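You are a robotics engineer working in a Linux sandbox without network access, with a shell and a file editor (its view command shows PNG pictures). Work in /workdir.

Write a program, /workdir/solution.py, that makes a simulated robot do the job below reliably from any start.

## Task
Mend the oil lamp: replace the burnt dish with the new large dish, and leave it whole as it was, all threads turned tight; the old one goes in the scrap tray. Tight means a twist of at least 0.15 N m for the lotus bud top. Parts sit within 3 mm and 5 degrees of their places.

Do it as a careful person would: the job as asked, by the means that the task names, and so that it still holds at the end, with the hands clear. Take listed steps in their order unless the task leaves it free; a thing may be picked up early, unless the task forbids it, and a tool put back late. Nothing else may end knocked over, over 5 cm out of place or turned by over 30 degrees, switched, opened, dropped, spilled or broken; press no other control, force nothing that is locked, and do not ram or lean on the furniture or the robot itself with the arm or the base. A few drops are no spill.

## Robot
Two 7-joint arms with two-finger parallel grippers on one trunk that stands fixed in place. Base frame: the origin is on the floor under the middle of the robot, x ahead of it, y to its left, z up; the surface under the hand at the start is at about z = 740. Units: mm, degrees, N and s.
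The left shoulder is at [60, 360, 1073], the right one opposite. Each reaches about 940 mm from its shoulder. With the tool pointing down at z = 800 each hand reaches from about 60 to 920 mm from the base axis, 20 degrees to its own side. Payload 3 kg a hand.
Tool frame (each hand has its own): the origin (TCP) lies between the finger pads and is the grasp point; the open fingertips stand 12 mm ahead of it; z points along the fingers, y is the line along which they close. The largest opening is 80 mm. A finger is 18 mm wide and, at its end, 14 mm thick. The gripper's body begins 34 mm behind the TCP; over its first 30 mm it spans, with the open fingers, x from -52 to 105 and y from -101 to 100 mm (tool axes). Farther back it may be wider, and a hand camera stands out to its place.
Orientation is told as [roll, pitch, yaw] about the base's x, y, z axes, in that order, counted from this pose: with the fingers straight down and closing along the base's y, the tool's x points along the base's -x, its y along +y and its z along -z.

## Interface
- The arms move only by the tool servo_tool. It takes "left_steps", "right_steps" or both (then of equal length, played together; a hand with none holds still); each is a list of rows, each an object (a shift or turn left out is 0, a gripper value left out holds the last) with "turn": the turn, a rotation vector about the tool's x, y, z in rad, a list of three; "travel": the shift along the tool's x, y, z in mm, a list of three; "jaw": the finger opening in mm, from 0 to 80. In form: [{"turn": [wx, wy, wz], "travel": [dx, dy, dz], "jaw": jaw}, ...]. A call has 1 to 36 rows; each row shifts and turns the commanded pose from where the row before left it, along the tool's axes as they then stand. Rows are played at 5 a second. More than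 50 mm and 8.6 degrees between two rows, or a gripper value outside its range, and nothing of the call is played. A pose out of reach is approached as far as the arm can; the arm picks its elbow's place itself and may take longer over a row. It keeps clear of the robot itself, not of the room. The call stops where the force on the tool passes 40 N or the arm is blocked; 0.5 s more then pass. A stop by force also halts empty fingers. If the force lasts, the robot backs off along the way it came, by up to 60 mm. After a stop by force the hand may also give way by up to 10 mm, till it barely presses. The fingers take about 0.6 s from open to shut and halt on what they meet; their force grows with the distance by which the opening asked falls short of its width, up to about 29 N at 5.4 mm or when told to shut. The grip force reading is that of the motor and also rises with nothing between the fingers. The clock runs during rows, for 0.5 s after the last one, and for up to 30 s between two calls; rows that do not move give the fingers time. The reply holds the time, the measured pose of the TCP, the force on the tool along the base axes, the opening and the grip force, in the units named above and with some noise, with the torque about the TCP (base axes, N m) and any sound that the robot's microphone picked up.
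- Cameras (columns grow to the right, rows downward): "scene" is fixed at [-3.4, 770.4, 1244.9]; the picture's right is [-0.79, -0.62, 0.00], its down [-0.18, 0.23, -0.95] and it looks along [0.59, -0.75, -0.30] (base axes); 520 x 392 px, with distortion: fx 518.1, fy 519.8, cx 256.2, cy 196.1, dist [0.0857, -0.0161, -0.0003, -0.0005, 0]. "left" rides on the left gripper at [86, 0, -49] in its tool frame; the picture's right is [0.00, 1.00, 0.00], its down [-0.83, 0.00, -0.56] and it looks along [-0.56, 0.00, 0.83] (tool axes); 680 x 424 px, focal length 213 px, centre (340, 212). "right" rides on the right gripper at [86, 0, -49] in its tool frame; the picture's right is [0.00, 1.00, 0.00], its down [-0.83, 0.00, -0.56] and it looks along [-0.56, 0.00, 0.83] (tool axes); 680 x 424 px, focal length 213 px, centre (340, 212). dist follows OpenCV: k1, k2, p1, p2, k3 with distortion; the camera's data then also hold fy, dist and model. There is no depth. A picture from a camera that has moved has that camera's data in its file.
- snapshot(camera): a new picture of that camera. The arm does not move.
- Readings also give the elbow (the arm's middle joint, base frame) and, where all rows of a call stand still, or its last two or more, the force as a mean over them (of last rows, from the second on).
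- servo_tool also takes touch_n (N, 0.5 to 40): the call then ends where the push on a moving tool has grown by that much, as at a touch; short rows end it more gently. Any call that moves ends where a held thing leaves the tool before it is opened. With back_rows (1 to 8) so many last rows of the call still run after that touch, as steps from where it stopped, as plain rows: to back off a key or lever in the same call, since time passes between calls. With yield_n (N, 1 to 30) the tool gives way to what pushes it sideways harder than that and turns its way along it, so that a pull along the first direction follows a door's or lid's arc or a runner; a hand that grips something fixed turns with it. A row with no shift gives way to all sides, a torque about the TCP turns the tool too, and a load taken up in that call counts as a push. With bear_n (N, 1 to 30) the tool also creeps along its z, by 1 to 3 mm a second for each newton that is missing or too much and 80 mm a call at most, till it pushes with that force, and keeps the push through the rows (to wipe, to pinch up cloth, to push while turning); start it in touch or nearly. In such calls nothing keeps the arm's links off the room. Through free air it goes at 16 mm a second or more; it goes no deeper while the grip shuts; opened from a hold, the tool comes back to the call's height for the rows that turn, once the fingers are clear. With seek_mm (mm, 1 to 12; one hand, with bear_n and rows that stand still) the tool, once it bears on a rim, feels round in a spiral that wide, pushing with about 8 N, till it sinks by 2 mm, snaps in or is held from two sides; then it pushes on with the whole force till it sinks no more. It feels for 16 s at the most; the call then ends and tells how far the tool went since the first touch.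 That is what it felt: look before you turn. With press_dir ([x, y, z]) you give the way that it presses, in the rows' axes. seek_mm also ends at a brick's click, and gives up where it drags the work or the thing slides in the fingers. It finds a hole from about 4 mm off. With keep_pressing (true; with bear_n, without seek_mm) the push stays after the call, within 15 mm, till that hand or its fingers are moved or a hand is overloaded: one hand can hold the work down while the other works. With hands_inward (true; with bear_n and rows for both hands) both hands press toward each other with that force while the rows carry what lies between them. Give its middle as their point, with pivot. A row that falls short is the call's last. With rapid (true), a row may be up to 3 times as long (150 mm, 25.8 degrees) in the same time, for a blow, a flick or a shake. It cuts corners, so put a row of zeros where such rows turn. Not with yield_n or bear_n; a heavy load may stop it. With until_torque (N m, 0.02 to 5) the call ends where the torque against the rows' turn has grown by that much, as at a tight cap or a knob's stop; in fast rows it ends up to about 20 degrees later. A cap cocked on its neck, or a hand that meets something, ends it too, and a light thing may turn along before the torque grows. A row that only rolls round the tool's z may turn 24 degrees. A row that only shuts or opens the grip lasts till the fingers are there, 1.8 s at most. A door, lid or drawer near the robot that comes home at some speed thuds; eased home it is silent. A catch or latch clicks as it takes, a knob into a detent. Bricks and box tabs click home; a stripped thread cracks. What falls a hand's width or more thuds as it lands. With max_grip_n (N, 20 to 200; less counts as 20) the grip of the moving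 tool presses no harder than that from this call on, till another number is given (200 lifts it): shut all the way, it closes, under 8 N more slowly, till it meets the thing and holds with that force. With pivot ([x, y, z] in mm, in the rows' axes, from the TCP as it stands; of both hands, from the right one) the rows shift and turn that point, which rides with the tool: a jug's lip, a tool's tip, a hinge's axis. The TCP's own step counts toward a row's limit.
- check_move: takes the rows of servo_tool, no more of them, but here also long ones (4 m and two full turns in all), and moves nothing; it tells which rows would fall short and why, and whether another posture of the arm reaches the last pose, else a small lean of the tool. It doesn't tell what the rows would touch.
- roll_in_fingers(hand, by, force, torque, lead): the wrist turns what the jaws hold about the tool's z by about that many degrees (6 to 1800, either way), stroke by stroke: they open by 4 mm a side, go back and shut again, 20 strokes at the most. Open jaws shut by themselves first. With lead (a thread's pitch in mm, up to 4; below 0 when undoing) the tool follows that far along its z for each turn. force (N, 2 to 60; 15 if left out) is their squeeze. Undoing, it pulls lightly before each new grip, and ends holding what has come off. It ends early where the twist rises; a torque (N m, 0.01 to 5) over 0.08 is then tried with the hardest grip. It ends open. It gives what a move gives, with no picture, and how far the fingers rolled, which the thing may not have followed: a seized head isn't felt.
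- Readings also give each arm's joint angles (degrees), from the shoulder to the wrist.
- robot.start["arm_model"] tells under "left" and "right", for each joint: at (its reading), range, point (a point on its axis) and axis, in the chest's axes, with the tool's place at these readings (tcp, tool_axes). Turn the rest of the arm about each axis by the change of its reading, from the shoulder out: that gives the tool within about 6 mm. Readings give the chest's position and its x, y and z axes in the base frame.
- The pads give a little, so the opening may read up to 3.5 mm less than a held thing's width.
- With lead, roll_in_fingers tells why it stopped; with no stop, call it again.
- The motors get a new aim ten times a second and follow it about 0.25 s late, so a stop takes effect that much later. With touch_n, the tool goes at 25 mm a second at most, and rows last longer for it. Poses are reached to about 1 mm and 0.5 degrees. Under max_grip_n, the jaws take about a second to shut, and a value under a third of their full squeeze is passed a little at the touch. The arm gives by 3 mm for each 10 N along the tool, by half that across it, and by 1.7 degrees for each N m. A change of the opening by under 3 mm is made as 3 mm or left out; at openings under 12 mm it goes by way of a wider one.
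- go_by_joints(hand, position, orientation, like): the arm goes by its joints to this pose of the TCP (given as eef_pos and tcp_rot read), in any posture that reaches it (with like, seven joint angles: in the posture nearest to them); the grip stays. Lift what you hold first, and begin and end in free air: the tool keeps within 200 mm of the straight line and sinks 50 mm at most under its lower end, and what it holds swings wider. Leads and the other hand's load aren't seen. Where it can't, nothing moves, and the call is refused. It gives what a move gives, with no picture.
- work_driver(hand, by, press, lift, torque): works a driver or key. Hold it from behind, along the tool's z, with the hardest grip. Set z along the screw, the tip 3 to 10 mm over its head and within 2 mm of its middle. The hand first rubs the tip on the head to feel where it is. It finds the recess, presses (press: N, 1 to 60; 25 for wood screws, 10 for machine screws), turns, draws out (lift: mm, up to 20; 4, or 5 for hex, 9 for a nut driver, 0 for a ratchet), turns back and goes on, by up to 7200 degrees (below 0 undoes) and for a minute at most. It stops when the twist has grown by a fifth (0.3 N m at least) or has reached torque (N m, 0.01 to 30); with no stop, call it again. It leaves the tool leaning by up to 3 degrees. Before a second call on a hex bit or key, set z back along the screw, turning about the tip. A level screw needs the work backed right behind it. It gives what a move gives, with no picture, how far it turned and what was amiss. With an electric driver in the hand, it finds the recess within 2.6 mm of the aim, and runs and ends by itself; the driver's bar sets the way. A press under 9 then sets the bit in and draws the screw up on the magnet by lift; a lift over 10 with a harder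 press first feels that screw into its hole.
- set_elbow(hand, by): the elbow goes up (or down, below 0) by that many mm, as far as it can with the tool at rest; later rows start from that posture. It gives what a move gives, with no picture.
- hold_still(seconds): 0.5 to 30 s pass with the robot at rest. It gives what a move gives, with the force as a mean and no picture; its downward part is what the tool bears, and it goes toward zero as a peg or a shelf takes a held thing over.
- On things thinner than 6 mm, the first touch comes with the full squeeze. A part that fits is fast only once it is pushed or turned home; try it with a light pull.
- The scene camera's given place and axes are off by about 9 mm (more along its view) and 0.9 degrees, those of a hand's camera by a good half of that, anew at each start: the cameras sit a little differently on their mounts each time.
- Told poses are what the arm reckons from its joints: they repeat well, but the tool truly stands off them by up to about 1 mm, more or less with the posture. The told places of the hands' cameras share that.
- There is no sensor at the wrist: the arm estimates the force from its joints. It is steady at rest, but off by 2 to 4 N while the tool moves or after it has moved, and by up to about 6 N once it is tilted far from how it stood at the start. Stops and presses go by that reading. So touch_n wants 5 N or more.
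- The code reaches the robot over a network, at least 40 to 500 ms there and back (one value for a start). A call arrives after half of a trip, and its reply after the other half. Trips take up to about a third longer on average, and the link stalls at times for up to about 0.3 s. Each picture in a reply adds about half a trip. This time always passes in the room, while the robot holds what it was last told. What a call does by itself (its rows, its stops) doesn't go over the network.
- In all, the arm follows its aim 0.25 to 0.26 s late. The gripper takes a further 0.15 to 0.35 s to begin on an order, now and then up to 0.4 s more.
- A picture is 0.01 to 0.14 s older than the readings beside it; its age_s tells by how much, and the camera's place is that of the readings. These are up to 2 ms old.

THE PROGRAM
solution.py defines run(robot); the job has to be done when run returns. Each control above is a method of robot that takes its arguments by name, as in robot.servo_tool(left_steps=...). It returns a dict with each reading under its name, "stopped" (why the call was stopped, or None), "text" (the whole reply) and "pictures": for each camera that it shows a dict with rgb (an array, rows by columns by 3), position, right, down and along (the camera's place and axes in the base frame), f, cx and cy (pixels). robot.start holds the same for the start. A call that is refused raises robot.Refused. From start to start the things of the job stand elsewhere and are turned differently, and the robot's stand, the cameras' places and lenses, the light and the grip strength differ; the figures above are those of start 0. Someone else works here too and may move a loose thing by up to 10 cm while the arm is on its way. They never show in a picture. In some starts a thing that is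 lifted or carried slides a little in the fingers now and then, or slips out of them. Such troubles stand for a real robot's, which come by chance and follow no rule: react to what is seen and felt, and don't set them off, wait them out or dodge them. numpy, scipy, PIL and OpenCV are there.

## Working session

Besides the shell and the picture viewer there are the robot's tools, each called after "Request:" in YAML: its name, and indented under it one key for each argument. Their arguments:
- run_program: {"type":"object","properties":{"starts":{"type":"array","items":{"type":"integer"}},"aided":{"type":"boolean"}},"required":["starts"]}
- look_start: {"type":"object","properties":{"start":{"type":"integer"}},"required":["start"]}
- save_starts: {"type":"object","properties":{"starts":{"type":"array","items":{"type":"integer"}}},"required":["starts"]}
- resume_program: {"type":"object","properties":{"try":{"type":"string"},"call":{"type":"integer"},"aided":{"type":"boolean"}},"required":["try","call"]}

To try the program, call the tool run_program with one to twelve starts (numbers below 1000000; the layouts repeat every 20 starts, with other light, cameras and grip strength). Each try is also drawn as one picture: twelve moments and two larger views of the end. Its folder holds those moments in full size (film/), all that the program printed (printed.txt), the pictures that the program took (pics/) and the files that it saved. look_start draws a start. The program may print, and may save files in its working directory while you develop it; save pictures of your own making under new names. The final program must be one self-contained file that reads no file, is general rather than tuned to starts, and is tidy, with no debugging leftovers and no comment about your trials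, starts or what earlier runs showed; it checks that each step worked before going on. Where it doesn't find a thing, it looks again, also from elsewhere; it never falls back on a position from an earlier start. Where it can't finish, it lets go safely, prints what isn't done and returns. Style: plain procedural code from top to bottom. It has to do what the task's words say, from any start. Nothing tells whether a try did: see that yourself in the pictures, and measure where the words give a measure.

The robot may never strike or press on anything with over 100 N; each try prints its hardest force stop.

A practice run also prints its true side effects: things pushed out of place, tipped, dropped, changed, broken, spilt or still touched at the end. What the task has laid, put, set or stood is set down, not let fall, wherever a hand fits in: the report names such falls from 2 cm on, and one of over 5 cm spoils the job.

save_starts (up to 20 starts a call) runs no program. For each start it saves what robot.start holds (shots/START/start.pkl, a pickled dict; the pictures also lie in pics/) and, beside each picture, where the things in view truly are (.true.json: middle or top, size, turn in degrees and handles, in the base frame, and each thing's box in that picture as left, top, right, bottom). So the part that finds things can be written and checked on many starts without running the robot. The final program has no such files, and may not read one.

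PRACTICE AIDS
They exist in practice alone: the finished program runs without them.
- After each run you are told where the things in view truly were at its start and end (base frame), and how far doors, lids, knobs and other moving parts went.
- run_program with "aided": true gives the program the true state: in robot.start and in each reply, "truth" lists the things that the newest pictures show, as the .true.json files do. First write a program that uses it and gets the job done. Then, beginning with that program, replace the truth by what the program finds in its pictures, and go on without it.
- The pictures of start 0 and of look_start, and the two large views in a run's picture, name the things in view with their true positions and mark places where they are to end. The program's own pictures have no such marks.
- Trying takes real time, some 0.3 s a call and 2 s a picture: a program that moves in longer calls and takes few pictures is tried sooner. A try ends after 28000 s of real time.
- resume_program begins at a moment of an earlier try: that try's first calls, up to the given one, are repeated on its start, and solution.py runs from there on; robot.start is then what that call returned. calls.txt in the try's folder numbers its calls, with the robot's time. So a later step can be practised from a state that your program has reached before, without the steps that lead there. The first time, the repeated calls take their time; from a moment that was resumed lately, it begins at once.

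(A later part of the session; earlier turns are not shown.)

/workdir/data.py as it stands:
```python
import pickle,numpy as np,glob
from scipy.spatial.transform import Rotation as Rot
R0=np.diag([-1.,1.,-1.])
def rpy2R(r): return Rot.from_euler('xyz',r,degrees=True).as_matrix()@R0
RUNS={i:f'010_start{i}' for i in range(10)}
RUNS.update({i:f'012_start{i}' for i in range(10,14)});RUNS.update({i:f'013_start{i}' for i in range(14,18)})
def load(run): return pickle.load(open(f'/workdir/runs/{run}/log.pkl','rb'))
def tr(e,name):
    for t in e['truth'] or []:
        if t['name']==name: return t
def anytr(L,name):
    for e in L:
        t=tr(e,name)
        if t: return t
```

```bash
cd /workdir && cat src/c_job.py; cat src/z_dev.py
```

```text
# ---------------------------------------------------------------- finding things

def past_held(view):
    if not ARM["held"]:
        return view
    return masked(view, [points for _, points in outlines(view, stack_of(ARM["held"]), *held_pose(view["tool"]))], 5)


def look_around(name):
    """Looks for a thing from over its last place and then from all along the table."""
    last = THINGS[name][0] if name in THINGS else LOST.get(name, np.array([520.0, 100, TABLE]))
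    spots = [(np.clip(last[0], 430, 620), last[1] + y) for y in (110, 0)]
    for spot in spots + [(520, 320), (600, 100), (520, -100), (430, 100)]:
        travel((at(spot, 1060), tilted(outward(spot) + 265, 30)))
        if locate(name, [past_held(look())]):
            return
    raise Stuck(f"the {name} is nowhere to be seen")


def has_stayed(name, view, slack):
    """Looks the thing up again; tells whether it is within slack mm of where it was."""
    before = THINGS[name][0]
    if not locate(name, [view]):
        look_around(name)
        return False
    return np.linalg.norm(THINGS[name][0] - before) < slack


def survey():
    """Parks the right hand, calibrates the camera, maps the table and finds the things of the job."""
    start, pictures = measured("right"), [ARM["now"]["pictures"]["left"]]
    (place, axes), (camera, camera_axes) = measured(), told_camera(pictures[0])
    EYE["mount"] = axes.T @ (camera - place), axes.T @ camera_axes
    poses = [(start[0] + t * ((330, -500, 1180) - start[0]), start[1]) for t in np.linspace(0, 1, 17)[1:]]
    ARM["now"] = ARM["robot"].servo_tool(right_steps=rows_through(start, poses))
    for y, azimuth, lean in ((330, 180, 0), (300, 225, 20), (300, 270, 40), (-40, 270, 40), (100, 300, 40)):
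        travel((np.array([520.0, y, 1130]), tilted(azimuth, lean)), jaw=None if gap() > 75 else 80)
        pictures.append(ARM["robot"].snapshot(camera="left")["pictures"]["left"])
    calibrate(pictures)
    views = [make_view(picture, 80) for picture in pictures]
    map_table(views)
    ON_ROD.update({name: lift for name, lift in SEATS.items() if name != "large"})
    for name in ("lamp", "tray", "large"):
        if not locate(name, views):
            look_around(name)


def refine_camera():
    """Rolls the hand round the top: the lamp seems to circle by what is left of the camera's error."""
    places, frames = [], []
    for side in (252, 132, 12):
        roll_to(side)
        if not has_stayed("lamp", look(), 5):
            raise Mishap("the lamp has moved")
        places.append(THINGS["lamp"][0])
        frames.append(measured()[1])
    middle = np.mean(places, axis=0)
    error = np.mean([axes.T @ (place - middle) for place, axes in zip(places, frames)], axis=0)
    EYE.update(shift=EYE["shift"] - EYE["mount"][1].T @ error, refined=True)
    THINGS["lamp"] = middle, THINGS["lamp"][1]


def find_fallen(name):
    look_around(name)
    LOST.pop(name, None)


# ---------------------------------------------------------------- taking and laying down

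def pose_of(name):
    if name in ON_ROD:
        place, axes = THINGS["lamp"]
        return place + ON_ROD[name] * UP, axes
    return THINGS[name]


def held_pose(tool):
    offset, turn = ARM["hold"]
    return tool[0] + tool[1] @ offset, tool[1] @ turn


def note_hold(tool, pose):
    ARM["hold"] = tool[1].T @ (pose[0] - tool[0]), tool[1].T @ pose[1]


def overlean(lean):
    """By how much a lean is too great for the hand to come down to the table."""
    return lean - np.clip(lean, -26, 48)


def tool_for(place, yaw):
    """The tool pose that stands the held part at this place and yaw, as upright as the hand's lean allows."""
    offset, turn = ARM["hold"]
    axes = spin(yaw) @ turn.T
    axes = axes @ Rot.from_euler("y", -overlean(lean_of(axes)), degrees=True).as_matrix()
    return place - axes @ offset, axes


def grips(name):
    return abs(gap() - GRIPS[name][1]) < 4 and ARM["now"]["left_grasp_force"] > 8


def grip_place(name, axes=None):
    """The grip point on the part's axis, raised if the fingertips of a hand with these axes need it."""
    pose = pose_of(name)
    place = pose[0] + GRIPS[name][0] * pose[1][:, 2]
    if axes is None:
        return place
    floor = pose[0][2] + lowest_point(name, pose[1])
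    return at(place, max(place[2], floor + 1 + 12 * abs(axes[2, 2]) + 9 * abs(axes[2, 0])))


def grip_options(name):
    place, axes = pose_of(name)
    usual = GRIPS[name][2]
    if tilt_of(axes) < 20:
        leans = [usual] if name in ON_ROD else [0, 20, 40]
        turns = [(9 * (lean != usual), tilted(outward(place) + side, lean)) for lean in leans for side in range(30, 325, 7)]
    else:
        heading = math.degrees(math.atan2(axes[1, 2], axes[0, 2]))
        turns = [tilted(heading + side, lean) for side in (0, 180) for lean in (-28, -20, 0, 20, 35, 43, 50)]
        turns = [(abs(overlean(lean_of(turn, axes[:, 2]))) / 3, turn) for turn in turns]
    return [(cost, (grip_place(name, turn), turn)) for cost, turn in turns]


def reach_for(name):
    """Brings the open fingers round the part, looking again on the way in case it was moved."""
    thing = "lamp" if name in ON_ROD else name
    for _ in range(5):
        grip = choose(grip_options(name), thing)
        if grip is None:
            raise Stuck(f"the hand has no room to take the {name}")
        axes = grip[1]
        hover = raised(grip, travel_height() if apart(grip[0], THINGS["lamp"][0]) < 110 else grip[0][2] + 65)
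        travel(hover, jaw=GRIPS[name][1] + 14)
        if not has_stayed(thing, look(), 6):
            continue
        move([(at(grip_place(name), hover[0][2] - 15), axes), (grip_place(name, axes), axes)], 13)
        if has_stayed(thing, look(), 4):
            if np.linalg.norm(grip_place(name, axes) - measured()[0]) > 1.2:
                move([(grip_place(name, axes), axes)])
            return
    raise Mishap(f"the {name} does not stay where it is seen")


def close_on(name, **options):
    servo([{"jaw": 0}], **options)
    if not grips(name):
        if name not in ON_ROD or gap() < 15:
            LOST[name] = pose_of(name)[0]
            ON_ROD.pop(name, None)
            THINGS.pop(name, None)
        servo([{"jaw": GRIPS[name][1] + 14}])
        raise Mishap(f"the fingers missed the {name}")


def take(name):
    """Grips the part and lifts it off the rod, or holds it where it lies."""
    reach_for(name)
    if name == "top" and name in ON_ROD:
        pose = unscrew()
    else:
        close_on(name)
        pose = pose_of(name)
    tool = measured()
    across = tool[1][:, 1]
    note_hold(tool, (pose[0] - across * (across @ (middle_of(name, pose) - tool[0])), pose[1]))
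    ARM.update(held=name, regrip=False)
    THINGS.pop(name, None)
    if ON_ROD.pop(name, None):
        move([raised(ARM["aim"], TRAVEL_HEIGHT + 5)], 20)


def check_hold(view):
    """Makes sure that the part is still held, and follows it if it has slid. Tells whether it has."""
    name, tool = ARM["held"], view["tool"]
    if not grips(name):
        raise Mishap(f"the {name} slipped out")
    stack, before = stack_of(name), held_pose(tool)
    x, y, z = tool[1].T
    spins = [np.r_[0, 0, 0, before[1][:, 2]]] if SHAPES[name][2] else []
    swing = 2 * np.r_[np.cross(np.radians(y), before[0] - tool[0]), y]
    slides = [np.r_[way, 0, 0, 0] for way in ([x, z] if spins else [z if lean_of(tool[1]) < 20 else 0.5 * x + 0.87 * z])]
    found = fit([view], stack, before, np.array(slides + spins), (8, 4, 2))
    swung = fit([view], stack, before, np.array(slides + spins + [swing]), (8, 4, 2))
    pose, score = swung if swung[1] > found[1] + 0.1 else found
    slid = score > SURE and (np.linalg.norm(pose[0] - before[0]) > 3 or tilt_of(before[1].T @ pose[1]) > 4)
    if score > SURE:
        note_hold(tool, pose if slid else (before[0], before[1] @ spin(yaw_of(before[1].T @ pose[1]))))
    return slid


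def note_loss():
    """A part that slips while the rod is in it slides back to its seat; any other has to be looked for."""
    name, (place, _) = ARM["held"], held_pose(measured())
    ARM["held"] = None
    if apart(place, THINGS["lamp"][0]) < 4 and place[2] < TABLE + ROD_END:
        ON_ROD[name] = seat_of(name)
    else:
        LOST[name] = place


def let_go():
    name = ARM["held"]
    move([raised(ARM["aim"], ARM["aim"][0][2] + 1)], loaded=True)
    servo([{"jaw": GRIPS[name][1] + 12}])
    ARM["held"] = None


def free_spots(name):
    """Places on bare wood for the part, with their cost: near the lamp, but out of the way of later steps."""
    spots = GRID[::5, ::5].reshape(-1, 2)
    radius = RADIUS[name]
    spots = spots[(cells(MAP["room"], spots) > radius + 15) & (cells(MAP["inside"], spots) > radius + 45)]
    cost = apart(spots, THINGS["lamp"][0]) / 80
    for other, (place, _) in THINGS.items():
        space = apart(spots, place) - radius - RADIUS[other] * (1.4 if other == "tray" else 1)
        wanted = 130 if other == "large" else 70 if other in ("lamp", "tray") else 60
        cost += np.clip(wanted - space, 0, None) / 15 + 99 * (space < 22)
    return [(cost[i], at(spots[i], TABLE)) for i in np.argsort(cost)[:120] if cost[i] < 50]


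def is_bare(view, place, radius):
    """Looks whether the wood is still bare round this place, and strikes it off the map if not."""
    near = apart(GRID, place) < radius + 12
    other = from_above([dict(view, other=view["colours"].max(axis=2, keepdims=True).repeat(2, axis=2))], "other", TABLE)
    if (other[near][:, 0] > 0.5).mean() < 0.12:
        return True
    MAP["room"][apart(GRID, place) < 50] = 0
    return False


def seat_of(name):
    """How high a part's base is when it is put on the rod; the top then rests on the start of its thread."""
    return SEATS[name] + THREAD * (name == "top")


def goal_options(name, goal):
    if goal == "rod":
        place, axes = THINGS["lamp"]
        yaws = yaw_of(axes) + np.arange(0, 360, 72 if SHAPES[name][2] else 8)
        return [(0, tool_for(place + seat_of(name) * UP, yaw)) for yaw in yaws]
    if goal == "tray":
        return [(0, tool_for(THINGS["tray"][0] + 4 * UP, yaw)) for yaw in range(0, 360, 8)]
    spots = free_spots(name)
    return [(cost - spots[0][0], tool_for(spot, yaw)) for cost, spot in spots for yaw in range(0, 360, 20)]


def carry_to(name, goal):
    """Carries the part to a view of its goal. Returns the tool pose that puts it there."""
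    thing = {"rod": "lamp", "tray": "tray"}.get(goal)
    for attempt in range(6):
        tool = choose(goal_options(name, goal), "lamp" if goal == "rod" else None, peek=goal != "table")
        if tool is None:
            break
        place, axes = held_pose(tool)
        travel(standoff(tool) if thing else raised(tool, tool[0][2] + 60))
        view, known = look(), THINGS.get(thing)
        slid = check_hold(view)
        if not (has_stayed(thing, past_held(view), 3 if goal == "rod" else 6) if thing else is_bare(past_held(view), place, RADIUS[name])):
            continue
        if goal == "rod":
            THINGS["lamp"] = known
        if not slid or attempt > 1:
            return tool_for(place, yaw_of(axes))
    ARM["regrip"] = True
    raise Mishap(f"the hand finds no way to bring the {name} to the {goal}")


def set_down(name, goal):
    """Lowers the part to the table or the tray till it stands, lets go, and looks that it does."""
    tool = carry_to(name, goal)
    place, axes = held_pose(tool)
    move([raised(tool, ARM["aim"][0][2]), raised(tool, tool[0][2] + 40)])
    if not feel(tool[0][2] - 8) or not grips(name):
        raise Mishap(f"nothing bears the {name}")
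    if measured()[0][2] > tool[0][2] + 14:
        MAP["room"][apart(GRID, place) < 60] = 0
        raise Mishap(f"something lies under the {name}")
    let_go()
    THINGS[name] = place, spin(yaw_of(axes))
    move([raised(ARM["aim"], tool[0][2] + 65)], 25)
    has_stayed(name, look(), 5)


def lies_in_tray(name):
    place, axes = THINGS["tray"]
    return name in THINGS and np.abs(axes.T @ (middle_of(name, THINGS[name]) - place))[:2].max() < 35


def held_for_rod(name):
    offset, turn = ARM["hold"]
    lean, height = lean_of(turn.T), -offset @ turn[:, 2]
    upright = not overlean(lean) if name == "bead" else abs(lean - GRIPS[name][2]) < 7
    return upright and -3 < height - GRIPS[name][0] < 9 and not ARM["regrip"]


def slide_onto_rod(name, tool):
    """Lowers the part over the rod, feeling for the hole wherever it catches, till it sits."""
    seat = tool[0][2]
    move([raised(tool, TRAVEL_HEIGHT), raised(tool, seat - seat_of(name) + ROD_END + 9)], 30)
    for width in (2, 3, 4, 5, 0):
        if not feel(seat - 8, 6) or not grips(name) or apart(measured()[0], tool[0]) > 6:
            break
        if measured()[0][2] < seat + (2.5 if name == "top" else 8):
            return
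        if width:
            servo([{}] * 3, bear_n=4, seek_mm=width, press_dir=(ARM["aim"][1].T @ -UP).tolist())
            ARM["aim"] = measured()
    ARM["regrip"] = True
    raise Mishap(f"the {name} does not go down the rod")


def sits_right(name):
    """Looks whether a dish on the rod is turned as the old ones were."""
    tool = ARM["aim"]
    move([raised(tool, TRAVEL_HEIGHT), standoff(tool)], 30)
    lift = ON_ROD.pop(name)
    place, axes = THINGS["lamp"]
    pose, score = fit([look()], stack_of(name), (place + lift * UP, axes), SLIDE_AND_SPIN, behind="lamp")
    ON_ROD[name] = lift
    return score < SEEN or abs(yaw_of(axes.T @ pose[1])) < 3.5


def put_on_rod(name):
    """Puts the held part on the rod; one that is not held right for that is laid down to be taken anew."""
    tool = carry_to(name, "rod") if held_for_rod(name) else None
    if not held_for_rod(name):
        return set_down(name, "table")
    slide_onto_rod(name, tool)
    if name == "top":
        start_thread()
    else:
        let_go()
        ON_ROD[name] = seat_of(name)
    if SHAPES[name][2] and not sits_right(name):
        take(name)


# ---------------------------------------------------------------- the thread

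def centre_on_top(side):
    """Opens the hand, rolls it to this bearing and centres it on the top."""
    roll_to(side, GRIPS["top"][1] + 10 if grips("top") else None, grip_place("top"))
    if not has_stayed("lamp", look(), 6):
        raise Mishap("the lamp has moved")
    if apart(grip_place("top"), measured()[0]) > 0.9:
        move([(grip_place("top"), ARM["aim"][1])], loaded=True)


def turn_top(side, press=0.0, **options):
    """Turns the gripped top to this bearing. Pressing down by so many mm keeps the foot from turning along."""
    ON_ROD["top"] -= roll_to(side, None, ARM["aim"][0] - press * UP, **options) / 360 * PITCH


def unscrew():
    """Turns the top off stroke by stroke, till a light pull lifts it. Returns its pose."""
    if not EYE.get("refined"):
        refine_camera()
    for stroke in range(18):
        centre_on_top(12)
        close_on("top")
        if stroke == 0:
            turn_top(72, 3)
        turn_top(275, -2 if stroke == 0 else 0)
        if ON_ROD["top"] > seat_of("top") + 0.4 * PITCH:
            ON_ROD["top"], height = seat_of("top"), ARM["aim"][0][2]
            base = at(measured()[0], TABLE + seat_of("top"))
            if not feel(height + 8, 6) and grips("top"):
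                return base + 8 * UP, np.eye(3)
            move([raised(ARM["aim"], height)], loaded=True)
    raise Stuck("the top does not come off its thread")


def start_thread():
    ARM["held"] = None
    ON_ROD["top"] = seat_of("top")
    turn_top(12, 2)


def twist_let_go():
    """The twist that the top bears, read as the change of torque when the fingers open."""
    held = ARM["robot"].hold_still(seconds=0.5)["left_wrist_torque"][2]
    servo([{"jaw": GRIPS["top"][1] + 10}])
    return held - ARM["robot"].hold_still(seconds=0.5)["left_wrist_torque"][2]


def screw_tight():
    """Runs the top down its thread, then turns it on in short steps till its twist is over the mark.

    The grip is limited, so that the fingers slip soon after that. A foot that turns along shows such a twist, too.
    """
    if np.linalg.norm(grip_place("top") - measured()[0]) > 8:
        reach_for("top")
    twists, step, foot = [], 263, None
    for _ in range(36):
        to_go = (ON_ROD["top"] - SEATS["top"]) / PITCH * 360 + 0.9 * TIGHT / TWIST_PER_DEGREE
        step = np.clip((TIGHT + 0.05 - twists[-1]) / TWIST_PER_DEGREE, 15, 60) if twists else min(to_go, 263)
        centre_on_top(275 if bearing(ARM["aim"]) - step < 11 else bearing(ARM["aim"]))
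        dragged = foot is not None and yaw_of(THINGS["lamp"][1].T @ foot) > 2.5
        if twists and (twists[-1] > TIGHT - 0.04 and dragged or len(twists) > 1 and min(twists[-2:]) > TIGHT - 0.01):
            print(f"The top is tight; its twist read {max(twists[-2:]):.2f} N m")
            ARM["tight"] = True
            return
        foot = THINGS["lamp"][1]
        close_on("top", max_grip_n=30)
        turn_top(bearing(ARM["aim"]) - step, 2.5)
        if twists or dragged or to_go < 264:
            twists.append(twist_let_go())
    raise Stuck(f"the top does not get tighter than {max(twists):.2f} N m")


# ---------------------------------------------------------------- the job

def next_step():
    """The part that has to move next and where to, or None when all are in their places."""
    stack, held = list(ON_ROD), ARM["held"]
    wanted = WHOLE[len(stack)] if stack == WHOLE[:len(stack)] and stack != WHOLE else None
    strays = [name for name in GRIPS if name in THINGS and THINGS[name][0][2] > TABLE + 60]
    if held or strays or stack != WHOLE[:len(stack)]:
        name = held or (strays + stack[-1:])[0]
    elif not lies_in_tray("burnt"):
        name = "burnt"
    else:
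        name = wanted
    return name and (name, "tray" if name == "burnt" else "rod" if name == wanted and not set(strays) - {name} else "table")


def last_look():
    """Looks that the lamp stands whole and that the burnt dish still lies in the tray."""
    for name in ("lamp", "tray"):
        place = THINGS[name][0]
        travel((at(place - 110 * spin(outward(place) + 275)[:, 0], 1010), tilted(outward(place) + 275, 30)))
        view = look()
        has_stayed(name, view, 5)
    has_stayed("burnt", view, 5)
    return lies_in_tray("burnt")


def mend():
    """Does step after step; after a mishap the next step follows from where the parts then are."""
    mishaps = 0
    for _ in range(70):
        try:
            for name in list(LOST):
                find_fallen(name)
            step = next_step()
            if step and not ARM["held"]:
                take(step[0])
            elif step and step[1] == "rod":
                put_on_rod(step[0])
            elif step:
                set_down(*step)
            elif not ARM["tight"]:
                screw_tight()
            elif last_look():
                return
        except Mishap as mishap:
            print(f"Mishap: {mishap}")
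            if ARM["held"] and not grips(ARM["held"]):
                note_loss()
            mishaps += 1
            if mishaps > 12:
                break
    raise Stuck("too much has gone wrong")


def withdraw():
    """Lays down what is still held and takes the hand clear."""
    try:
        if ARM["held"] and grips(ARM["held"]):
            set_down(ARM["held"], "table")
    except (Mishap, Stuck, ARM["robot"].Refused) as trouble:
        print(f"Letting go where the hand is: {trouble}")
        if ARM["held"]:
            feel(TABLE)
    try:
        move([raised(ARM["aim"], 1080)], 30, jaw=45)
    except (Mishap, ARM["robot"].Refused) as trouble:
        print(f"The hand is not clear: {trouble}")


def run(robot):
    for state in (ARM, EYE, MAP, THINGS, ON_ROD, LOST):
        state.clear()
    ARM.update(robot=robot, now=robot.start, held=None, tight=False)
    ARM["aim"] = measured()
    try:
        survey()
        mend()
    except (Stuck, Mishap, robot.Refused) as trouble:
        undone = [f"the {name} is not on the lamp" for name in WHOLE[3:] if name not in ON_ROD]
        undone += ["the top is not tight"] * (not ARM["tight"])
        undone += ["the burnt dish is not in the tray"] * ("tray" not in THINGS or not lies_in_tray("burnt"))
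        print(f"Stopped, as {trouble}. Not done: {', '.join(undone) or 'the last look'}.")
    withdraw()


# ================================================================ development logging
import pickle, time, traceback
_LOG, _OUT = [], []
_run = run
def _p(*a):
    _OUT[0].write(f"{ARM.get('now', {}).get('clock', 0):6.1f} " + " ".join(str(x) for x in a) + "\n"); _OUT[0].flush()
class _Proxy:
    def __init__(self, robot): self.r, self.start, self.Refused = robot, robot.start, robot.Refused; _LOG.append(("start", {}, {k: v for k, v in robot.start.items() if k != "pictures"}))
    def __getattr__(self, name):
        def call(**kw):
            r = getattr(self.r, name)(**kw)
            _LOG.append((name, kw, {k: v for k, v in r.items() if k != "pictures"}))
            if name == "snapshot": ARM["truth"] = r.get("truth")
            if name == "check_move" and "fall short:" in r["text"]: _p("  check", r["text"][:150])
            if name == "servo_tool" and r["stopped"] and "as much as was asked" not in r["stopped"]: _p("  STOP", r["stopped"])
            return r
        return call
_NAMES = dict(lamp="oil lamp foot", large="large dish", burnt="burnt dish", small="small dish", spool="lamp spool", bead="red enamel bead", top="lotus bud top", tray="scrap")
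def _err(name, pose):
    t = [t for t in ARM.get("truth") or [] if t["name"] == _NAMES[name]]
    if not t: return f"{np.round(pose[0], 1)} yaw {yaw_of(pose[1]):.1f}"
    t = t[0]; off = {"large": 5.9, "burnt": 5.9, "small": 3.9}.get(name, 0); a = math.radians(t["yaw"] - 90)
    c = np.array(t.get("centre", t.get("top")), float) - off * np.array([math.cos(a), math.sin(a), 0])
    mid = pose[0] + pose[1][:, 2] * {"lamp": 90, "tray": 4}.get(name, HEIGHT.get(name, 0) / 2)
    return f"err {np.round(mid - c, 1).tolist()} yaw {(yaw_of(pose[1]) - t['yaw'] + 90 + 36) % 72 - 36:.1f} tilt {math.degrees(math.acos(min(1, pose[1][2, 2]))):.1f}/{t.get('tilt')}"
def _wrap(name, after=None):
    f = globals()[name]
    def g(*a, **k):
        try: r = f(*a, **k)
        except (Mishap, Stuck) as e:
            _p(name, "RAISED", str(e)[:90]); raise
        if after: after(r, *a, **k)
        return r
    globals()[name] = g
def _pose(p): return "None" if p is None else f"{np.round(p[0], 1).tolist()} b{bearing(p):.0f} l{lean_of(p[1]):.0f}"
_FIT = [None]
_FITS = []
_wrap("fit", lambda r, *a, **k: (_FIT.__setitem__(0, r), _FITS.append(r)))
def _score(p): return max([s for q, s in _FITS[-30:] if q is p] or [0])
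_wrap("locate", lambda r, n, v: _p("  locate", n, r, f"s{_score(THINGS.get(n)):.2f}", _err(n, THINGS[n]) if r else ""))
_wrap("check_hold", lambda r, v: _p("  hold", "SLID" * bool(r), f"s{_FITS[-2][1]:.2f}/{_FITS[-1][1]:.2f} fit", _err(ARM["held"], _FITS[-2][0]), "| kept", _err(ARM["held"], held_pose(v["tool"])), "gap", gap()))
_wrap("choose", lambda r, *a, **k: _p("  choose", _pose(r)))
_wrap("feel", lambda r, h, *a: _p("  feel", r, round(h, 1), ARM["now"]["left_eef_pos"], ARM["now"]["left_wrist_force"]))
_wrap("twist_let_go", lambda r: _p("  twist", round(r, 2), "past", round((169 - ON_ROD["top"]) * 360), "grip", _GRIP[0]))
_GRIP = [0]
_wrap("close_on", lambda r, n, **k: _GRIP.__setitem__(0, ARM["now"]["left_grasp_force"]))
_wrap("sits_right", lambda r, n: _p("  sits", r, f"s{_FIT[0][1]:.2f}", _err(n, _FIT[0][0]), f"rel {yaw_of(THINGS['lamp'][1].T @ _FIT[0][0][1]):.1f}"))
_wrap("take", lambda r, n: _p("took", n, "call", len(_LOG) - 1))
_wrap("set_down", lambda r, *a: _p("LAID", *a, "call", len(_LOG) - 1))
_wrap("put_on_rod", lambda r, *a: _p("PUT", *a, "call", len(_LOG) - 1))
_wrap("is_bare", lambda r, *a: r or _p("  not bare"))
_wrap("screw_tight"); _wrap("find_fallen", lambda r, n: _p("found", n, n in ON_ROD, "call", len(_LOG) - 1))
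def run(robot):
    _LOG.clear(); _OUT[:] = [open("out.txt", "w")]
    try: _run(_Proxy(robot))
    except Exception:
        _p(traceback.format_exc()); print(traceback.format_exc()[-600:])
    finally:
        if not hasattr(type(robot), "mock"): pickle.dump(_LOG, open("log.pkl", "wb"))
```

```bash
cd /workdir && ls runs/016_start3 && cut -c1-190 runs/016_start3/out.txt | head -150
```

```text
calls.txt
film
film.png
log.pkl
out.txt
pics
printed.txt
solution.py
  15.1   locate lamp True s0.59 err [2.2, -1.6, 0.0] yaw 0.2 tilt 0.0/0
  15.1   locate tray True s0.50 err [2.1, -1.5, 0.0] yaw -18.0 tilt 0.0/None
  15.1   locate large True s0.54 err [3.2, -2.5, 0.0] yaw -0.6 tilt 0.0/0
  15.1   choose [689.2, 268.4, 927.5] b247 l0
  21.8   locate lamp True s0.68 err [0.9, -1.6, 0.0] yaw -0.5 tilt 0.0/0
  24.3   locate lamp True s0.56 err [1.1, -1.2, -0.0] yaw -0.3 tilt 0.0/0
  25.9   locate lamp True s0.54 err [1.1, -1.0, -0.0] yaw -0.4 tilt 0.0/0
  28.4   locate lamp True s0.55 err [0.8, -0.7, -0.0] yaw -0.2 tilt 0.0/0
  31.0   locate lamp True s0.56 err [1.1, -0.4, -0.0] yaw -0.7 tilt 0.0/0
  32.7   locate lamp True s0.56 err [1.0, -0.6, -0.0] yaw -0.6 tilt 0.0/0
  43.5   locate lamp True s0.54 err [0.8, 0.0, -0.0] yaw -0.6 tilt 0.0/0
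  52.8   locate lamp True s0.56 err [1.0, 0.2, 0.0] yaw -0.5 tilt 0.0/0
  62.5   locate lamp True s0.56 err [1.3, 0.2, 0.0] yaw -0.5 tilt 0.0/0
  71.8   locate lamp True s0.56 err [1.0, 0.1, -0.0] yaw -0.6 tilt 0.0/0
  81.3   locate lamp True s0.56 err [1.1, 0.2, -0.0] yaw -0.5 tilt 0.0/0
  90.6   locate lamp True s0.54 err [0.7, 0.0, -0.0] yaw -0.5 tilt 0.0/0
  99.5   locate lamp True s0.54 err [0.0, 0.2, -0.0] yaw -0.5 tilt 0.0/0
 108.4   locate lamp True s0.55 err [0.3, -0.1, -0.0] yaw -0.5 tilt 0.0/0
 114.2   feel False 941.3 [688.0, 269.1, 940.6] [-0.2, -1.2, -1.3]
 115.5 took top call 61
 115.5   choose [560.0, 200.0, 757.6] b245 l0
 118.6   hold  s0.70/0.72 fit err [0.3, -1.4, 1.2] yaw 21.1 tilt 0.0/0 | kept err [0.3, -1.4, 0.5] yaw 21.1 tilt 0.0/0 gap 26.6
 123.1   feel True 749.6 [560.5, 199.5, 758.1] [0.2, -0.5, 0.4]
 126.9   locate top True s0.51 err [0.7, 0.0, 0.0] yaw 21.0 tilt 0.0/0
 126.9 LAID top table call 70
 126.9   choose [688.3, 268.9, 904.0] b247 l0
 130.1   locate lamp True s0.69 err [0.2, -0.4, -0.0] yaw -0.3 tilt 0.0/0
 132.6   locate lamp True s0.51 err [0.5, 0.4, -0.0] yaw -0.3 tilt 0.0/0
 137.1 took bead call 78
 137.1   choose [580.0, 399.9, 753.5] b258 l-0
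 140.0   hold SLID s0.57/0.72 fit err [1.0, 0.6, -1.8] yaw -0.2 tilt 0.0/0 | kept err [0.8, -0.6, -1.3] yaw -0.1 tilt 15.5/0 gap 27.4
 140.0   choose [499.9, 299.7, 754.6] b250 l-16
 144.1   hold  s0.77/0.46 fit err [0.3, -0.7, -1.0] yaw -0.2 tilt 0.0/15 | kept err [0.3, -0.7, -1.1] yaw -0.2 tilt 0.0/15 gap 27.4
 148.5   feel True 746.6 [499.8, 299.6, 754.9] [-0.6, -0.1, 0.5]
 152.3   locate bead True s0.82 err [-0.2, -0.6, 0.0] yaw 1.0 tilt 0.0/0
 152.3 LAID bead table call 90
 152.3   choose [688.5, 269.4, 891.0] b275 l40
 156.3   locate lamp True s0.76 err [0.6, -0.6, -0.0] yaw -0.4 tilt 0.0/0
 158.9   locate lamp True s0.82 err [0.5, -0.4, -0.0] yaw -0.3 tilt 0.0/0
 163.4 took small call 98
 163.4   choose [639.9, 440.4, 769.2] b282 l40
 166.4   hold  s0.88/0.88 fit err [1.0, 0.3, -1.6] yaw -0.7 tilt 0.2/0 | kept err [1.2, -0.3, 0.1] yaw -0.7 tilt 0.4/0 gap 23.0
 171.2   feel True 761.2 [641.0, 441.6, 769.0] [0.0, 2.0, -0.8]
 175.1   locate small True s0.59 err [0.9, -0.4, 0.0] yaw 0.1 tilt 0.0/0
 175.1 LAID small table call 107
 175.1   choose [688.5, 268.6, 854.0] b275 l40
 178.2   locate lamp True s0.76 err [0.9, 0.1, -0.0] yaw 0.0 tilt 0.0/0
 181.4   locate lamp True s0.47 err [0.8, -0.3, -0.0] yaw -0.0 tilt 0.0/0
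 185.1 took spool call 114
 185.1   choose [780.0, 380.2, 756.9] b268 l40
 188.0   hold  s0.77/0.79 fit err [1.5, -0.4, 0.7] yaw -0.0 tilt 0.0/0 | kept err [1.5, -0.7, 0.6] yaw -0.0 tilt 0.0/0 gap 23.0
 192.4   feel True 748.9 [780.7, 379.9, 756.9] [0.7, 0.8, -1.3]
 196.2   locate spool True s0.52 err [0.8, -0.2, 0.0] yaw -0.0 tilt 0.0/0
 196.2 LAID spool table call 123
 196.2   choose [688.8, 268.7, 836.0] b275 l40
 199.5   locate lamp True s0.84 err [1.0, -0.2, -0.0] yaw -0.0 tilt 0.0/0
 202.9   locate lamp True s0.48 err [0.6, -1.1, -0.0] yaw -0.4 tilt 0.0/0
 207.0 took burnt call 130
 207.0   choose [523.3, -0.9, 771.1] b280 l40
 209.0   hold  s0.87/0.87 fit err [0.8, -1.3, 2.3] yaw -0.1 tilt 0.0/1 | kept err [0.6, -1.5, -0.2] yaw -0.1 tilt 0.0/1 gap 23.0
 209.0   locate tray True s0.49 err [3.3, -2.0, 0.0] yaw -19.0 tilt 0.0/None
 215.4   feel True 763.1 [523.8, -1.3, 770.9] [0.8, -0.1, -3.6]
 219.2   locate burnt False s0.00 
 222.7   locate burnt True s0.49 err [0.7, -2.0, 0.0] yaw 0.4 tilt 0.0/0
 222.7 LAID burnt tray call 141
 222.7   choose [715.4, 4.9, 764.0] b303 l40
 226.4   locate large True s0.40 err [1.2, -1.9, 0.0] yaw -0.2 tilt 0.0/0
 229.9   locate large True s0.44 err [1.1, -2.9, 0.0] yaw -0.6 tilt 0.0/0
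 232.8 took large call 147
 232.8   choose [688.5, 268.8, 833.5] b281 l40
 237.0   hold SLID s0.75/0.74 fit err [1.3, -1.0, 4.1] yaw -0.3 tilt 0.0/0 | kept err [1.3, -1.0, 4.1] yaw -0.3 tilt 0.0/0 gap 23.2
 237.0   locate lamp True s0.56 err [1.9, -1.4, -0.0] yaw -0.4 tilt 0.0/0
 237.0   choose [688.6, 267.3, 829.7] b281 l40
 240.0   hold  s0.75/0.75 fit err [1.4, -1.2, 3.3] yaw -0.4 tilt 0.0/0 | kept err [1.4, -1.1, 3.3] yaw -0.4 tilt 0.0/0 gap 23.2
 240.0   locate lamp True s0.57 err [1.5, -1.2, -0.0] yaw -0.4 tilt 0.0/0
 240.0   choose [780.2, 519.4, 760.7] b275 l40
 244.3   hold  s0.80/0.82 fit err [1.8, -0.7, 2.8] yaw -0.4 tilt 0.0/0 | kept err [1.7, -0.6, 3.6] yaw -0.4 tilt 0.0/0 gap 23.2
 249.5   feel True 752.7 [780.0, 518.5, 764.5] [1.8, 1.2, -2.3]
 253.2   locate large True s0.41 err [1.4, -0.4, 0.0] yaw -0.2 tilt 0.0/0
 253.2 LAID large table call 162
 253.2 PUT large call 162
 253.2   choose [780.5, 519.6, 764.0] b275 l40
 258.5   locate large True s0.42 err [1.3, -0.7, 0.0] yaw 0.2 tilt 0.0/0
 262.7   locate large True s0.36 err [1.8, -2.0, 0.0] yaw 0.7 tilt 0.0/0
 268.3 took large call 169
 268.3   choose [688.6, 267.2, 833.0] b280 l40
 271.2   hold SLID s0.77/0.73 fit err [1.2, -1.1, 4.0] yaw 0.3 tilt 0.2/0 | kept err [1.2, -1.1, 4.0] yaw 0.3 tilt 0.0/0 gap 23.4
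 271.2   locate lamp True s0.53 err [1.6, -1.3, -0.0] yaw -0.4 tilt 0.0/0
 271.2   choose [688.7, 265.5, 829.4] b280 l40
 274.3   hold  s0.77/0.77 fit err [0.5, -1.2, 3.2] yaw 0.5 tilt 0.0/0 | kept err [0.5, -1.1, 3.1] yaw 0.5 tilt 0.0/0 gap 23.4
 274.3   locate lamp True s0.53 err [1.3, -1.1, -0.0] yaw -0.4 tilt 0.0/0
 274.3   choose [781.0, 537.8, 760.4] b281 l40
 278.4   hold  s0.84/0.86 fit err [1.8, -1.4, 2.0] yaw -0.3 tilt 0.0/0 | kept err [1.7, -1.2, 3.2] yaw -0.3 tilt 0.0/0 gap 23.4
 283.7   feel True 752.4 [782.3, 537.9, 763.9] [1.1, 1.5, 0.0]
 287.8   locate large True s0.42 err [1.0, -0.2, 0.0] yaw 0.3 tilt 0.0/0
 287.8 LAID large table call 184
 287.8 PUT large call 184
 287.8   choose [781.2, 540.0, 764.0] b282 l40
 293.0   locate large True s0.43 err [1.4, 0.2, 0.0] yaw 0.4 tilt 0.0/0
 297.2   locate large True s0.34 err [1.9, -1.3, 0.0] yaw 0.7 tilt 0.0/0
 301.4 took large call 190
 301.4   choose [688.5, 269.0, 832.9] b280 l40
 304.3   hold SLID s0.73/0.72 fit err [1.6, -0.7, 4.1] yaw 0.1 tilt 0.4/1 | kept err [1.6, -0.7, 4.1] yaw 0.1 tilt 0.5/1 gap 23.4
 304.3   locate lamp True s0.54 err [1.7, -1.1, -0.0] yaw -0.4 tilt 0.0/0
 304.3   choose [688.6, 267.5, 829.2] b281 l40
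 307.2   hold  s0.72/0.71 fit err [1.8, -1.4, 3.7] yaw -0.5 tilt 0.0/0 | kept err [1.8, -1.4, 3.7] yaw -0.5 tilt 0.0/0 gap 23.4
 307.2   locate lamp True s0.54 err [1.6, -1.2, -0.0] yaw -0.4 tilt 0.0/0
 307.2   choose [780.1, 519.6, 760.2] b275 l40
 311.6   hold  s0.77/0.80 fit err [1.9, -0.4, 3.3] yaw -0.1 tilt 0.0/1 | kept err [1.8, -0.4, 4.0] yaw -0.1 tilt 0.0/1 gap 23.4
 316.8   feel True 752.3 [780.5, 519.6, 764.1] [-0.3, 1.7, -2.3]
 320.8   locate large True s0.41 err [1.1, -0.4, 0.0] yaw 0.1 tilt 0.0/0
 320.8 LAID large table call 205
 320.8 PUT large call 205
 320.8   choose [780.2, 519.6, 764.0] b275 l40
 326.2   locate large True s0.42 err [0.9, -0.3, 0.0] yaw 0.5 tilt 0.0/0
 330.2   locate large True s0.42 err [1.8, -1.6, 0.0] yaw 0.4 tilt 0.0/0
 335.4 took large call 212
 335.4   choose [688.6, 268.2, 833.3] b280 l40
 338.4   hold SLID s0.75/0.74 fit err [1.6, -0.9, 3.7] yaw -0.7 tilt 0.0/1 | kept err [1.6, -0.9, 3.7] yaw -0.7 tilt 0.0/1 gap 23.4
 338.4   locate lamp True s0.56 err [1.4, -1.4, -0.0] yaw -0.4 tilt 0.0/0
 338.4   choose [688.6, 266.7, 829.6] b281 l40
 341.3   hold  s0.74/0.73 fit err [0.9, -0.9, 3.9] yaw -0.7 tilt 0.0/0 | kept err [0.9, -1.0, 3.9] yaw -0.6 tilt 0.0/0 gap 23.4
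 341.3   locate lamp True s0.55 err [1.7, -1.7, -0.0] yaw -0.4 tilt 0.0/0
 341.3   choose [780.4, 518.8, 760.6] b275 l40
 345.7   hold  s0.80/0.82 fit err [1.7, -0.0, 3.2] yaw -0.0 tilt 0.0/0 | kept err [1.8, -0.1, 4.1] yaw -0.0 tilt 0.0/0 gap 23.4
 351.0   feel True 752.6 [780.7, 518.0, 764.5] [-0.3, 1.6, -2.1]
 354.8   locate large True s0.40 err [2.5, -0.9, 0.0] yaw 0.7 tilt 0.0/0
 354.8 LAID large table call 227
 354.8 PUT large call 227
 354.8   choose [781.6, 520.1, 764.0] b282 l40
 360.1   locate large True s0.43 err [2.5, -0.9, 0.0] yaw 0.7 tilt 0.0/0
 364.4   locate large True s0.39 err [2.1, -1.7, 0.0] yaw 0.7 tilt 0.0/0
 368.9 took large call 233
 368.9   choose [688.5, 268.3, 832.7] b286 l40
 371.8   hold SLID s0.82/0.78 fit err [1.5, -0.6, 3.4] yaw 0.3 tilt 0.0/0 | kept err [1.5, -0.6, 3.4] yaw 0.3 tilt 0.0/0 gap 23.4
 371.8   locate lamp True s0.56 err [1.7, -1.9, -0.0] yaw -0.4 tilt 0.0/0
 371.8   choose [688.7, 267.3, 829.5] b287 l40
 374.6   hold  s0.82/0.78 fit err [0.6, -0.9, 3.6] yaw 0.4 tilt 0.0/0 | kept err [0.6, -0.9, 3.6] yaw 0.4 tilt 0.0/0 gap 23.4
 374.6   locate lamp True s0.59 err [1.6, -1.2, -0.0] yaw -0.4 tilt 0.0/0
 374.6   choose [780.3, 539.4, 760.5] b280 l40
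 378.9   hold  s0.84/0.83 fit err [1.7, -0.8, 1.8] yaw -0.1 tilt 0.0/0 | kept err [1.6, -0.7, 3.0] yaw -0.1 tilt 0.0/0 gap 23.4
 384.0   feel True 752.6 [780.5, 540.3, 763.9] [-0.1, -0.1, 0.9]
 387.8   locate large True s0.48 err [1.9, -0.3, 0.0] yaw 0.3 tilt 0.0/0
 387.8 LAID large table call 248
 387.8 PUT large call 248
 387.8   choose [782.0, 540.7, 764.0] b282 l40
 391.4   locate large True s0.47 err [1.4, -0.5, 0.0] yaw -0.0 tilt 0.0/0
 393.9   locate large True s0.35 err [2.0, -1.4, 0.0] yaw 0.3 tilt 0.0/0
 398.1 took large call 254
 398.1   choose [688.4, 269.0, 833.0] b289 l40
```

```bash
cd /workdir && cat dev3.py lg2.py t9.py mock.py | cut -c1-260
```

```text
import glob,json,pickle,os,re
from dev2 import *
def pics(run):
    out=[]
    for f in sorted(glob.glob(f'/workdir/runs/{run}/pics/*_left.png'),key=lambda f:int(os.path.basename(f).split('_')[0])):
        d=json.load(open(f[:-4]+'.json'));d['file']=f;out.append(d)
    return out
def full(p): return dict(p,rgb=cv2.imread(p['file'])[:,:,::-1].copy())
def setup3(run):
    P=pics(run)
    for d in (THINGS,ON_ROD,MAP,EYE): d.clear()
    x=np.array([0,1.,0]);al=np.array([-0.5592,0,0.829]);EYE['mount']=(np.array([86.,0,-49]),np.column_stack([x,np.cross(al,x),al]))
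    L=load(RUNS[0]);e=[e for e in L if e['cam']=='left'][0];p,R=toolpose(e['S']);c,C=told_camera(e['pic']);EYE['mount']=(R.T@(c-p),R.T@C)
    calibrate([full(p) for p in P[:6]])
    ON_ROD.update({n:h for n,h in SEATS.items() if n!='large'})
    return P
def clock_of(run): return [float(l.split()[1]) for l in open(f'/workdir/runs/{run}/calls.txt') if 'snapshot' in l]
import sys,pickle,numpy as np
run,t0,t1=sys.argv[1],float(sys.argv[2]),float(sys.argv[3]);names=sys.argv[4:]
L=pickle.load(open(f'/workdir/runs/{run}/log.pkl','rb'));clock=0
for i,(n,kw,r) in enumerate(L):
    clock=r.get('clock',clock)
    if not t0<=clock<=t1 or n=='check_move': continue
    if n=='snapshot':
        print(i,'  snap',[(t['name'].split()[-2 if 'dish' in t['name'] else -1],*[int(x) for x in t['centre']],int(t['yaw']),t['tilt']) for t in r.get('truth',[]) if any(k in t['name'] for k in names) and 'yaw' in t and 'centre' in t]);continue
    extra=[l for l in r['text'].split('\n') if not l.startswith(('left_','right_','chest','clock','truth','stops so','left joints'))]
    print(i,clock,n[:5],len(kw.get('left_steps',[])),{k:v for k,v in kw.items() if k not in('left_steps','press_dir')},r['left_eef_pos'],r['left_tcp_rot'][2],'F',r['left_wrist_force'],'T',r['left_wrist_torque'][2],r['left_finger_gap'],' | '.join(extra)[:int(15
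from dev3 import *
for run in ('014_start12','014_start0','014_start3','014_start16'):
    P=setup3(run);T=clock_of(run);lines=open(f'runs/{run}/out.txt').read().split('\n')
    name=None
    for l in lines:
        if ' took ' in l: name=l.split()[2];first=True
        if '  hold ' in l and first:
            first=False
            t=float(l.split()[0]);k=int(np.argmin(np.abs(np.array(T)-t)));g=float(l.split()[-1])
            v=make_view(full(P[k+1]),g);tool=v['tool'];x,y,z=tool[1].T
            lean=GRIPS[name][2];up=tool[1]@np.array([np.sin(np.radians(lean)),0,-np.cos(np.radians(lean))])
            ax=Rot.align_vectors([up],[UP])[0].as_matrix()
            base=tool[0]-up*GRIPS[name][0]
            if SHAPES[name][2]: continue
            ray=tool[0]-v['at'];across=np.cross(y,ray);across/=np.linalg.norm(across)
            res=[]
            for off in (0,5):
              for fr in ('1','2'):
                F=[np.r_[up if lean==0 else across,0,0,0]]
                if fr=='2':
                    if name=='bead': continue
                    F.append(2*np.r_[np.cross(np.radians(y),base-tool[0]),y])
                pose,sc=fit([v],stack_of(name),(base+off*F[0][:3],ax),np.array(F),(8,4,2))
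                rot=Rot.from_matrix(pose[1]@ax.T).as_rotvec(degrees=True)@y
                mid=pose[0]+pose[1][:,2]*GRIPS[name][0]-tool[0]
                res.append(f"{fr}: {mid@F[0][:3]:5.1f}mm {rot:5.1f}deg s{sc:.2f}")
            print(run[4:],name,' | '.join(res))
import sys,pickle,math,json,glob,time,numpy as np,cv2,importlib.util
from scipy.spatial.transform import Rotation as Rot
import data,kin
spec=importlib.util.spec_from_file_location('sol','/workdir/solution.py');M=importlib.util.module_from_spec(spec);spec.loader.exec_module(M)
_mv=M.make_view;_cal=M.calibrate;_map=M.map_table
class Mock:
    mock = 1
    class Refused(Exception): pass
    def __init__(s,lay,seed=0,events=()):
        s.rng=np.random.default_rng(seed);s.events=list(events)
        s.L=L=data.load(data.RUNS[lay]);s.V=[e for e in L if e['cam']=='left' and e['tag'] in('start','survey')][:6]
        S=s.V[0]['S'];s.p=np.array(S['left_eef_pos']);s.R=data.rpy2R(S['left_tcp_rot']);s.q=np.radians(S['left_joint angles']);s.S=S
        c,C=M.told_camera(s.V[0]['pic']);s.mount=(s.R.T@(c-s.p),s.R.T@C)
        g=lambda n:data.anytr(L,n)
        s.T={'lamp':(M.at(g('oil lamp foot')['centre'],740),M.spin(g('oil lamp foot')['yaw']-90)),'tray':(M.at(g('scrap')['top'],740),M.spin(g('scrap')['yaw']))}
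        t=g('large dish');a=np.radians(t['yaw']-90);s.T['large']=(M.at(np.array(t['centre'][:2])-5.9*np.array([np.cos(a),np.sin(a)]),740),M.spin(t['yaw']-90))
        s.rod={n:h for n,h in M.SEATS.items() if n!='large'};s.yaw={}
        s.gap=80.;s.held=None;s.t=0;s.n=0;s.thread=0.;s.worst=(99,);s.minm=(99,)
        s.start=dict(s.reply(),pictures={'left':s.V[0]['pic']})
        def cal(p):
            _cal([e['pic'] for e in s.V]);s.sv=[_mv(e['pic'],80) for e in s.V];M.EYE.update(shift=np.zeros(3),turn=np.eye(3))
        M.calibrate=cal;M.map_table=lambda v:_map(s.sv)
        def mv(pic,gap):
            v=_mv(pic,gap)
            if 'mock' in pic:
                P=[]
                for st,pose in pic['mock']: P+=M.outlines(v,st,*pose)
                v['colours']=0.7*M.draw(P,np.s_[0:424,0:680])
            return v
        M.make_view=mv
    def reply(s,stopped=None):
        r=Rot.from_matrix(s.R@np.diag([-1,1,-1])).as_euler('xyz',degrees=True)
        tw=np.clip((-s.thread)*0.0035,0,0.3) if s.held=='top' and 'top' in s.rod else 0
        return dict(clock=s.t,left_eef_pos=s.p.round(1).tolist(),left_tcp_rot=r.round(1).tolist(),left_finger_gap=s.gap,left_grasp_force=30 if s.held else 0,left_wrist_force=[0,0,0],left_wrist_torque=[0,0,tw+s.rng.normal()*.012],right_eef_pos=s.S['right_eef_po
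    def pose(s,n):
        if n==s.held and n not in s.rod: return s.p+s.R@s.hold[0],s.R@s.hold[1]
        if n in s.rod: return s.T['lamp'][0]+M.UP*s.rod[n],s.yaw.get(n,s.T['lamp'][1])
        return s.T[n]
    def snapshot(s,camera):
        s.t+=.3;C=s.R@s.mount[1];pic=dict(s.V[0]['pic'],position=s.p+s.R@s.mount[0],right=C[:,0],down=C[:,1],along=C[:,2])
        names=[n for n in s.T if n!='lamp']+list(s.rod)+([s.held] if s.held and s.held not in s.rod else [])
        pic['mock']=sorted([([(n,0)],s.pose(n)) for n in names],key=lambda x:x[1][0][2]-(x[0][0][0]=='tray'))
        return dict(pictures={'left':pic},stopped=None,text='')
    def hold_still(s,seconds): s.t+=seconds+.2;return s.reply()
    def check_move(s,left_steps):
        s.t+=.2;p,R,q=s.p.copy(),s.R.copy(),s.q.copy()
        for r in left_steps:
            p=p+R@r['travel'];R=R@Rot.from_rotvec(r['turn']).as_matrix();q,err,m,_=kin.ik(q,p,R,14)
            if err>3: return {'text':f'left hand would fall short: row j{m.argmin()+1}','left hand would fall short':'row 1'}
        return {'text':'ok'}
    def support(s):
        pl,ax=s.pose(s.held);d=np.linalg.norm((pl-s.T['lamp'][0])[:2])
        if d<3: return pl[2]-740-(175 if s.held=='top' else M.SEATS[s.held])
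        low=min((pl+ax@[r*math.cos(a),r*math.sin(a),z])[2] for z,r in M.SHAPES[s.held][1] for a in M.ROUND[::3])
        return low-(744 if np.abs(s.T['tray'][1].T@(pl-s.T['tray'][0]))[:2].max()<70 else 740)
    def release(s):
        n=s.held
        if n not in s.rod:
            pl,ax=s.pose(n);h=s.support()
            if h>3: print('   fall',n,round(h))
            if np.linalg.norm((pl-s.T['lamp'][0])[:2])<3: s.rod[n]=175 if n=='top' else M.SEATS[n];s.yaw[n]=M.spin(M.yaw_of(ax))
            else: s.T[n]=(pl-h*M.UP,M.spin(M.yaw_of(ax)) if abs(ax[2,2])>.9 else ax)
        s.held=None
    def clearance(s):
        P=s.p+M.HAND@s.R.T
        for n in list(s.T):
            pl,ax=s.T[n]
            for part,lift in (s.rod.items() if n=='lamp' else [(n,0)]):
                if np.linalg.norm((s.p-pl)[:2])<8 and n!='tray': continue
                loc=(P-pl)@ax
                d=np.abs(np.abs(loc[:,:2]).max(1)-82)-2 if n=='tray' else np.linalg.norm(loc[:,:2],axis=1)-M.RADIUS[part]
                c=np.maximum(d,loc[:,2]-lift-M.HEIGHT[part]).min()
                if c<s.worst[0]: s.worst=(round(c,1),part,s.p.round().tolist())
    def servo_tool(s,left_steps=None,right_steps=None,touch_n=None,until_torque=None,**k):
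        s.t+=.7;s.n+=1
        if right_steps: s.t+=3;return s.reply()
        assert 1<=len(left_steps)<=36
        for r in left_steps:
            for e in list(s.events):
                out=e(s)
                if out: s.events.remove(e)
                if out=='slip': return s.reply('the held thing left the tool; the commanded pose is now the measured one')
            tr=np.array(r.get('travel',[0,0,0.]));tu=np.array(r.get('turn',[0,0,0.]));s.t+=.2 if not touch_n else np.linalg.norm(tr)/25
            assert np.linalg.norm(tr)<=50 and np.degrees(np.linalg.norm(tu))<=(8.6 if tr.any() or tu[:2].any() else 24),r
            if 'jaw' in r:
                s.t+=.6
                if r['jaw']>0:
                    if s.held: s.release()
                    s.gap=r['jaw']
                else:
                    s.gap=0
                    for n in M.GRIPS:
                        if n in s.rod or n in s.T:
                            pl,ax=s.pose(n);d=s.R.T@(pl+ax[:,2]*M.GRIPS[n][0]-s.p)
                            if np.linalg.norm(d)<9.5:
                                s.held=n;s.gap=M.GRIPS[n][1];s.hold=(s.R.T@(pl-s.p)-[0,d[1],0],s.R.T@ax);s.T.pop(n,None)
                                if n!='top' or s.thread>2160: s.rod.pop(n,None)
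                                break
            if s.held=='top' and 'top' in s.rod:
                s.thread=max(s.thread-np.degrees(tu[2]),-80);s.rod['top']=169+np.clip(s.thread,0,2160)/360
                if touch_n and (s.R@tr)[2]>0:
                    if s.thread<2160: return s.reply("as much as was asked; row's line")
                    s.hold=(s.R.T@(s.pose('top')[0]-s.p),s.hold[1]);del s.rod['top']
            elif s.held=='top' and tu[2]>0.05 and not tr.any() and s.support()<1: s.rod['top']=175;s.thread=2160-np.degrees(tu[2])
            s.p=s.p+s.R@tr;s.R=s.R@Rot.from_rotvec(tu).as_matrix()
            s.q,err,m,_=kin.ik(s.q,s.p,s.R,8,k=.15) if tr.any() or tu.any() else (s.q,0,np.array([99]),0)
            if m.min()<s.minm[0]: s.minm=(round(m.min()),int(m.argmin())+1,s.p.round().tolist())
            if err>5: print('   short',round(err),s.p.round(),'j',m.argmin()+1,'b',round(M.bearing((s.p,s.R))))
            s.clearance()
            if s.held and s.held not in s.rod:
                h=s.support()
                if h<0 and touch_n: s.p=s.p-h*M.UP;return s.reply("as much as was asked; row's line")
                if h<-2: print('   rammed',s.held,round(h))
        return s.reply()
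    def verdict(s):
        ok=list(s.rod)==['foot','rod','stem','large','spool','small','bead','top'] and s.thread<-45 and np.abs(s.T['tray'][1].T@(s.T['burnt'][0]-s.T['tray'][0]))[:2].max()<20
        return ok,[round((M.yaw_of(s.yaw[n])-M.yaw_of(s.T['lamp'][1])+36)%72-36,1) for n in('large','small') if n in s.yaw],round(s.t),s.n,s.worst,s.minm
if __name__=='__main__':
    import os;os.chdir('/tmp')
    for lay in map(int,sys.argv[1:]):
        t0=time.time();r=Mock(lay);M.run(r);print(lay,*r.verdict(),'cpu',round(time.time()-t0))
```

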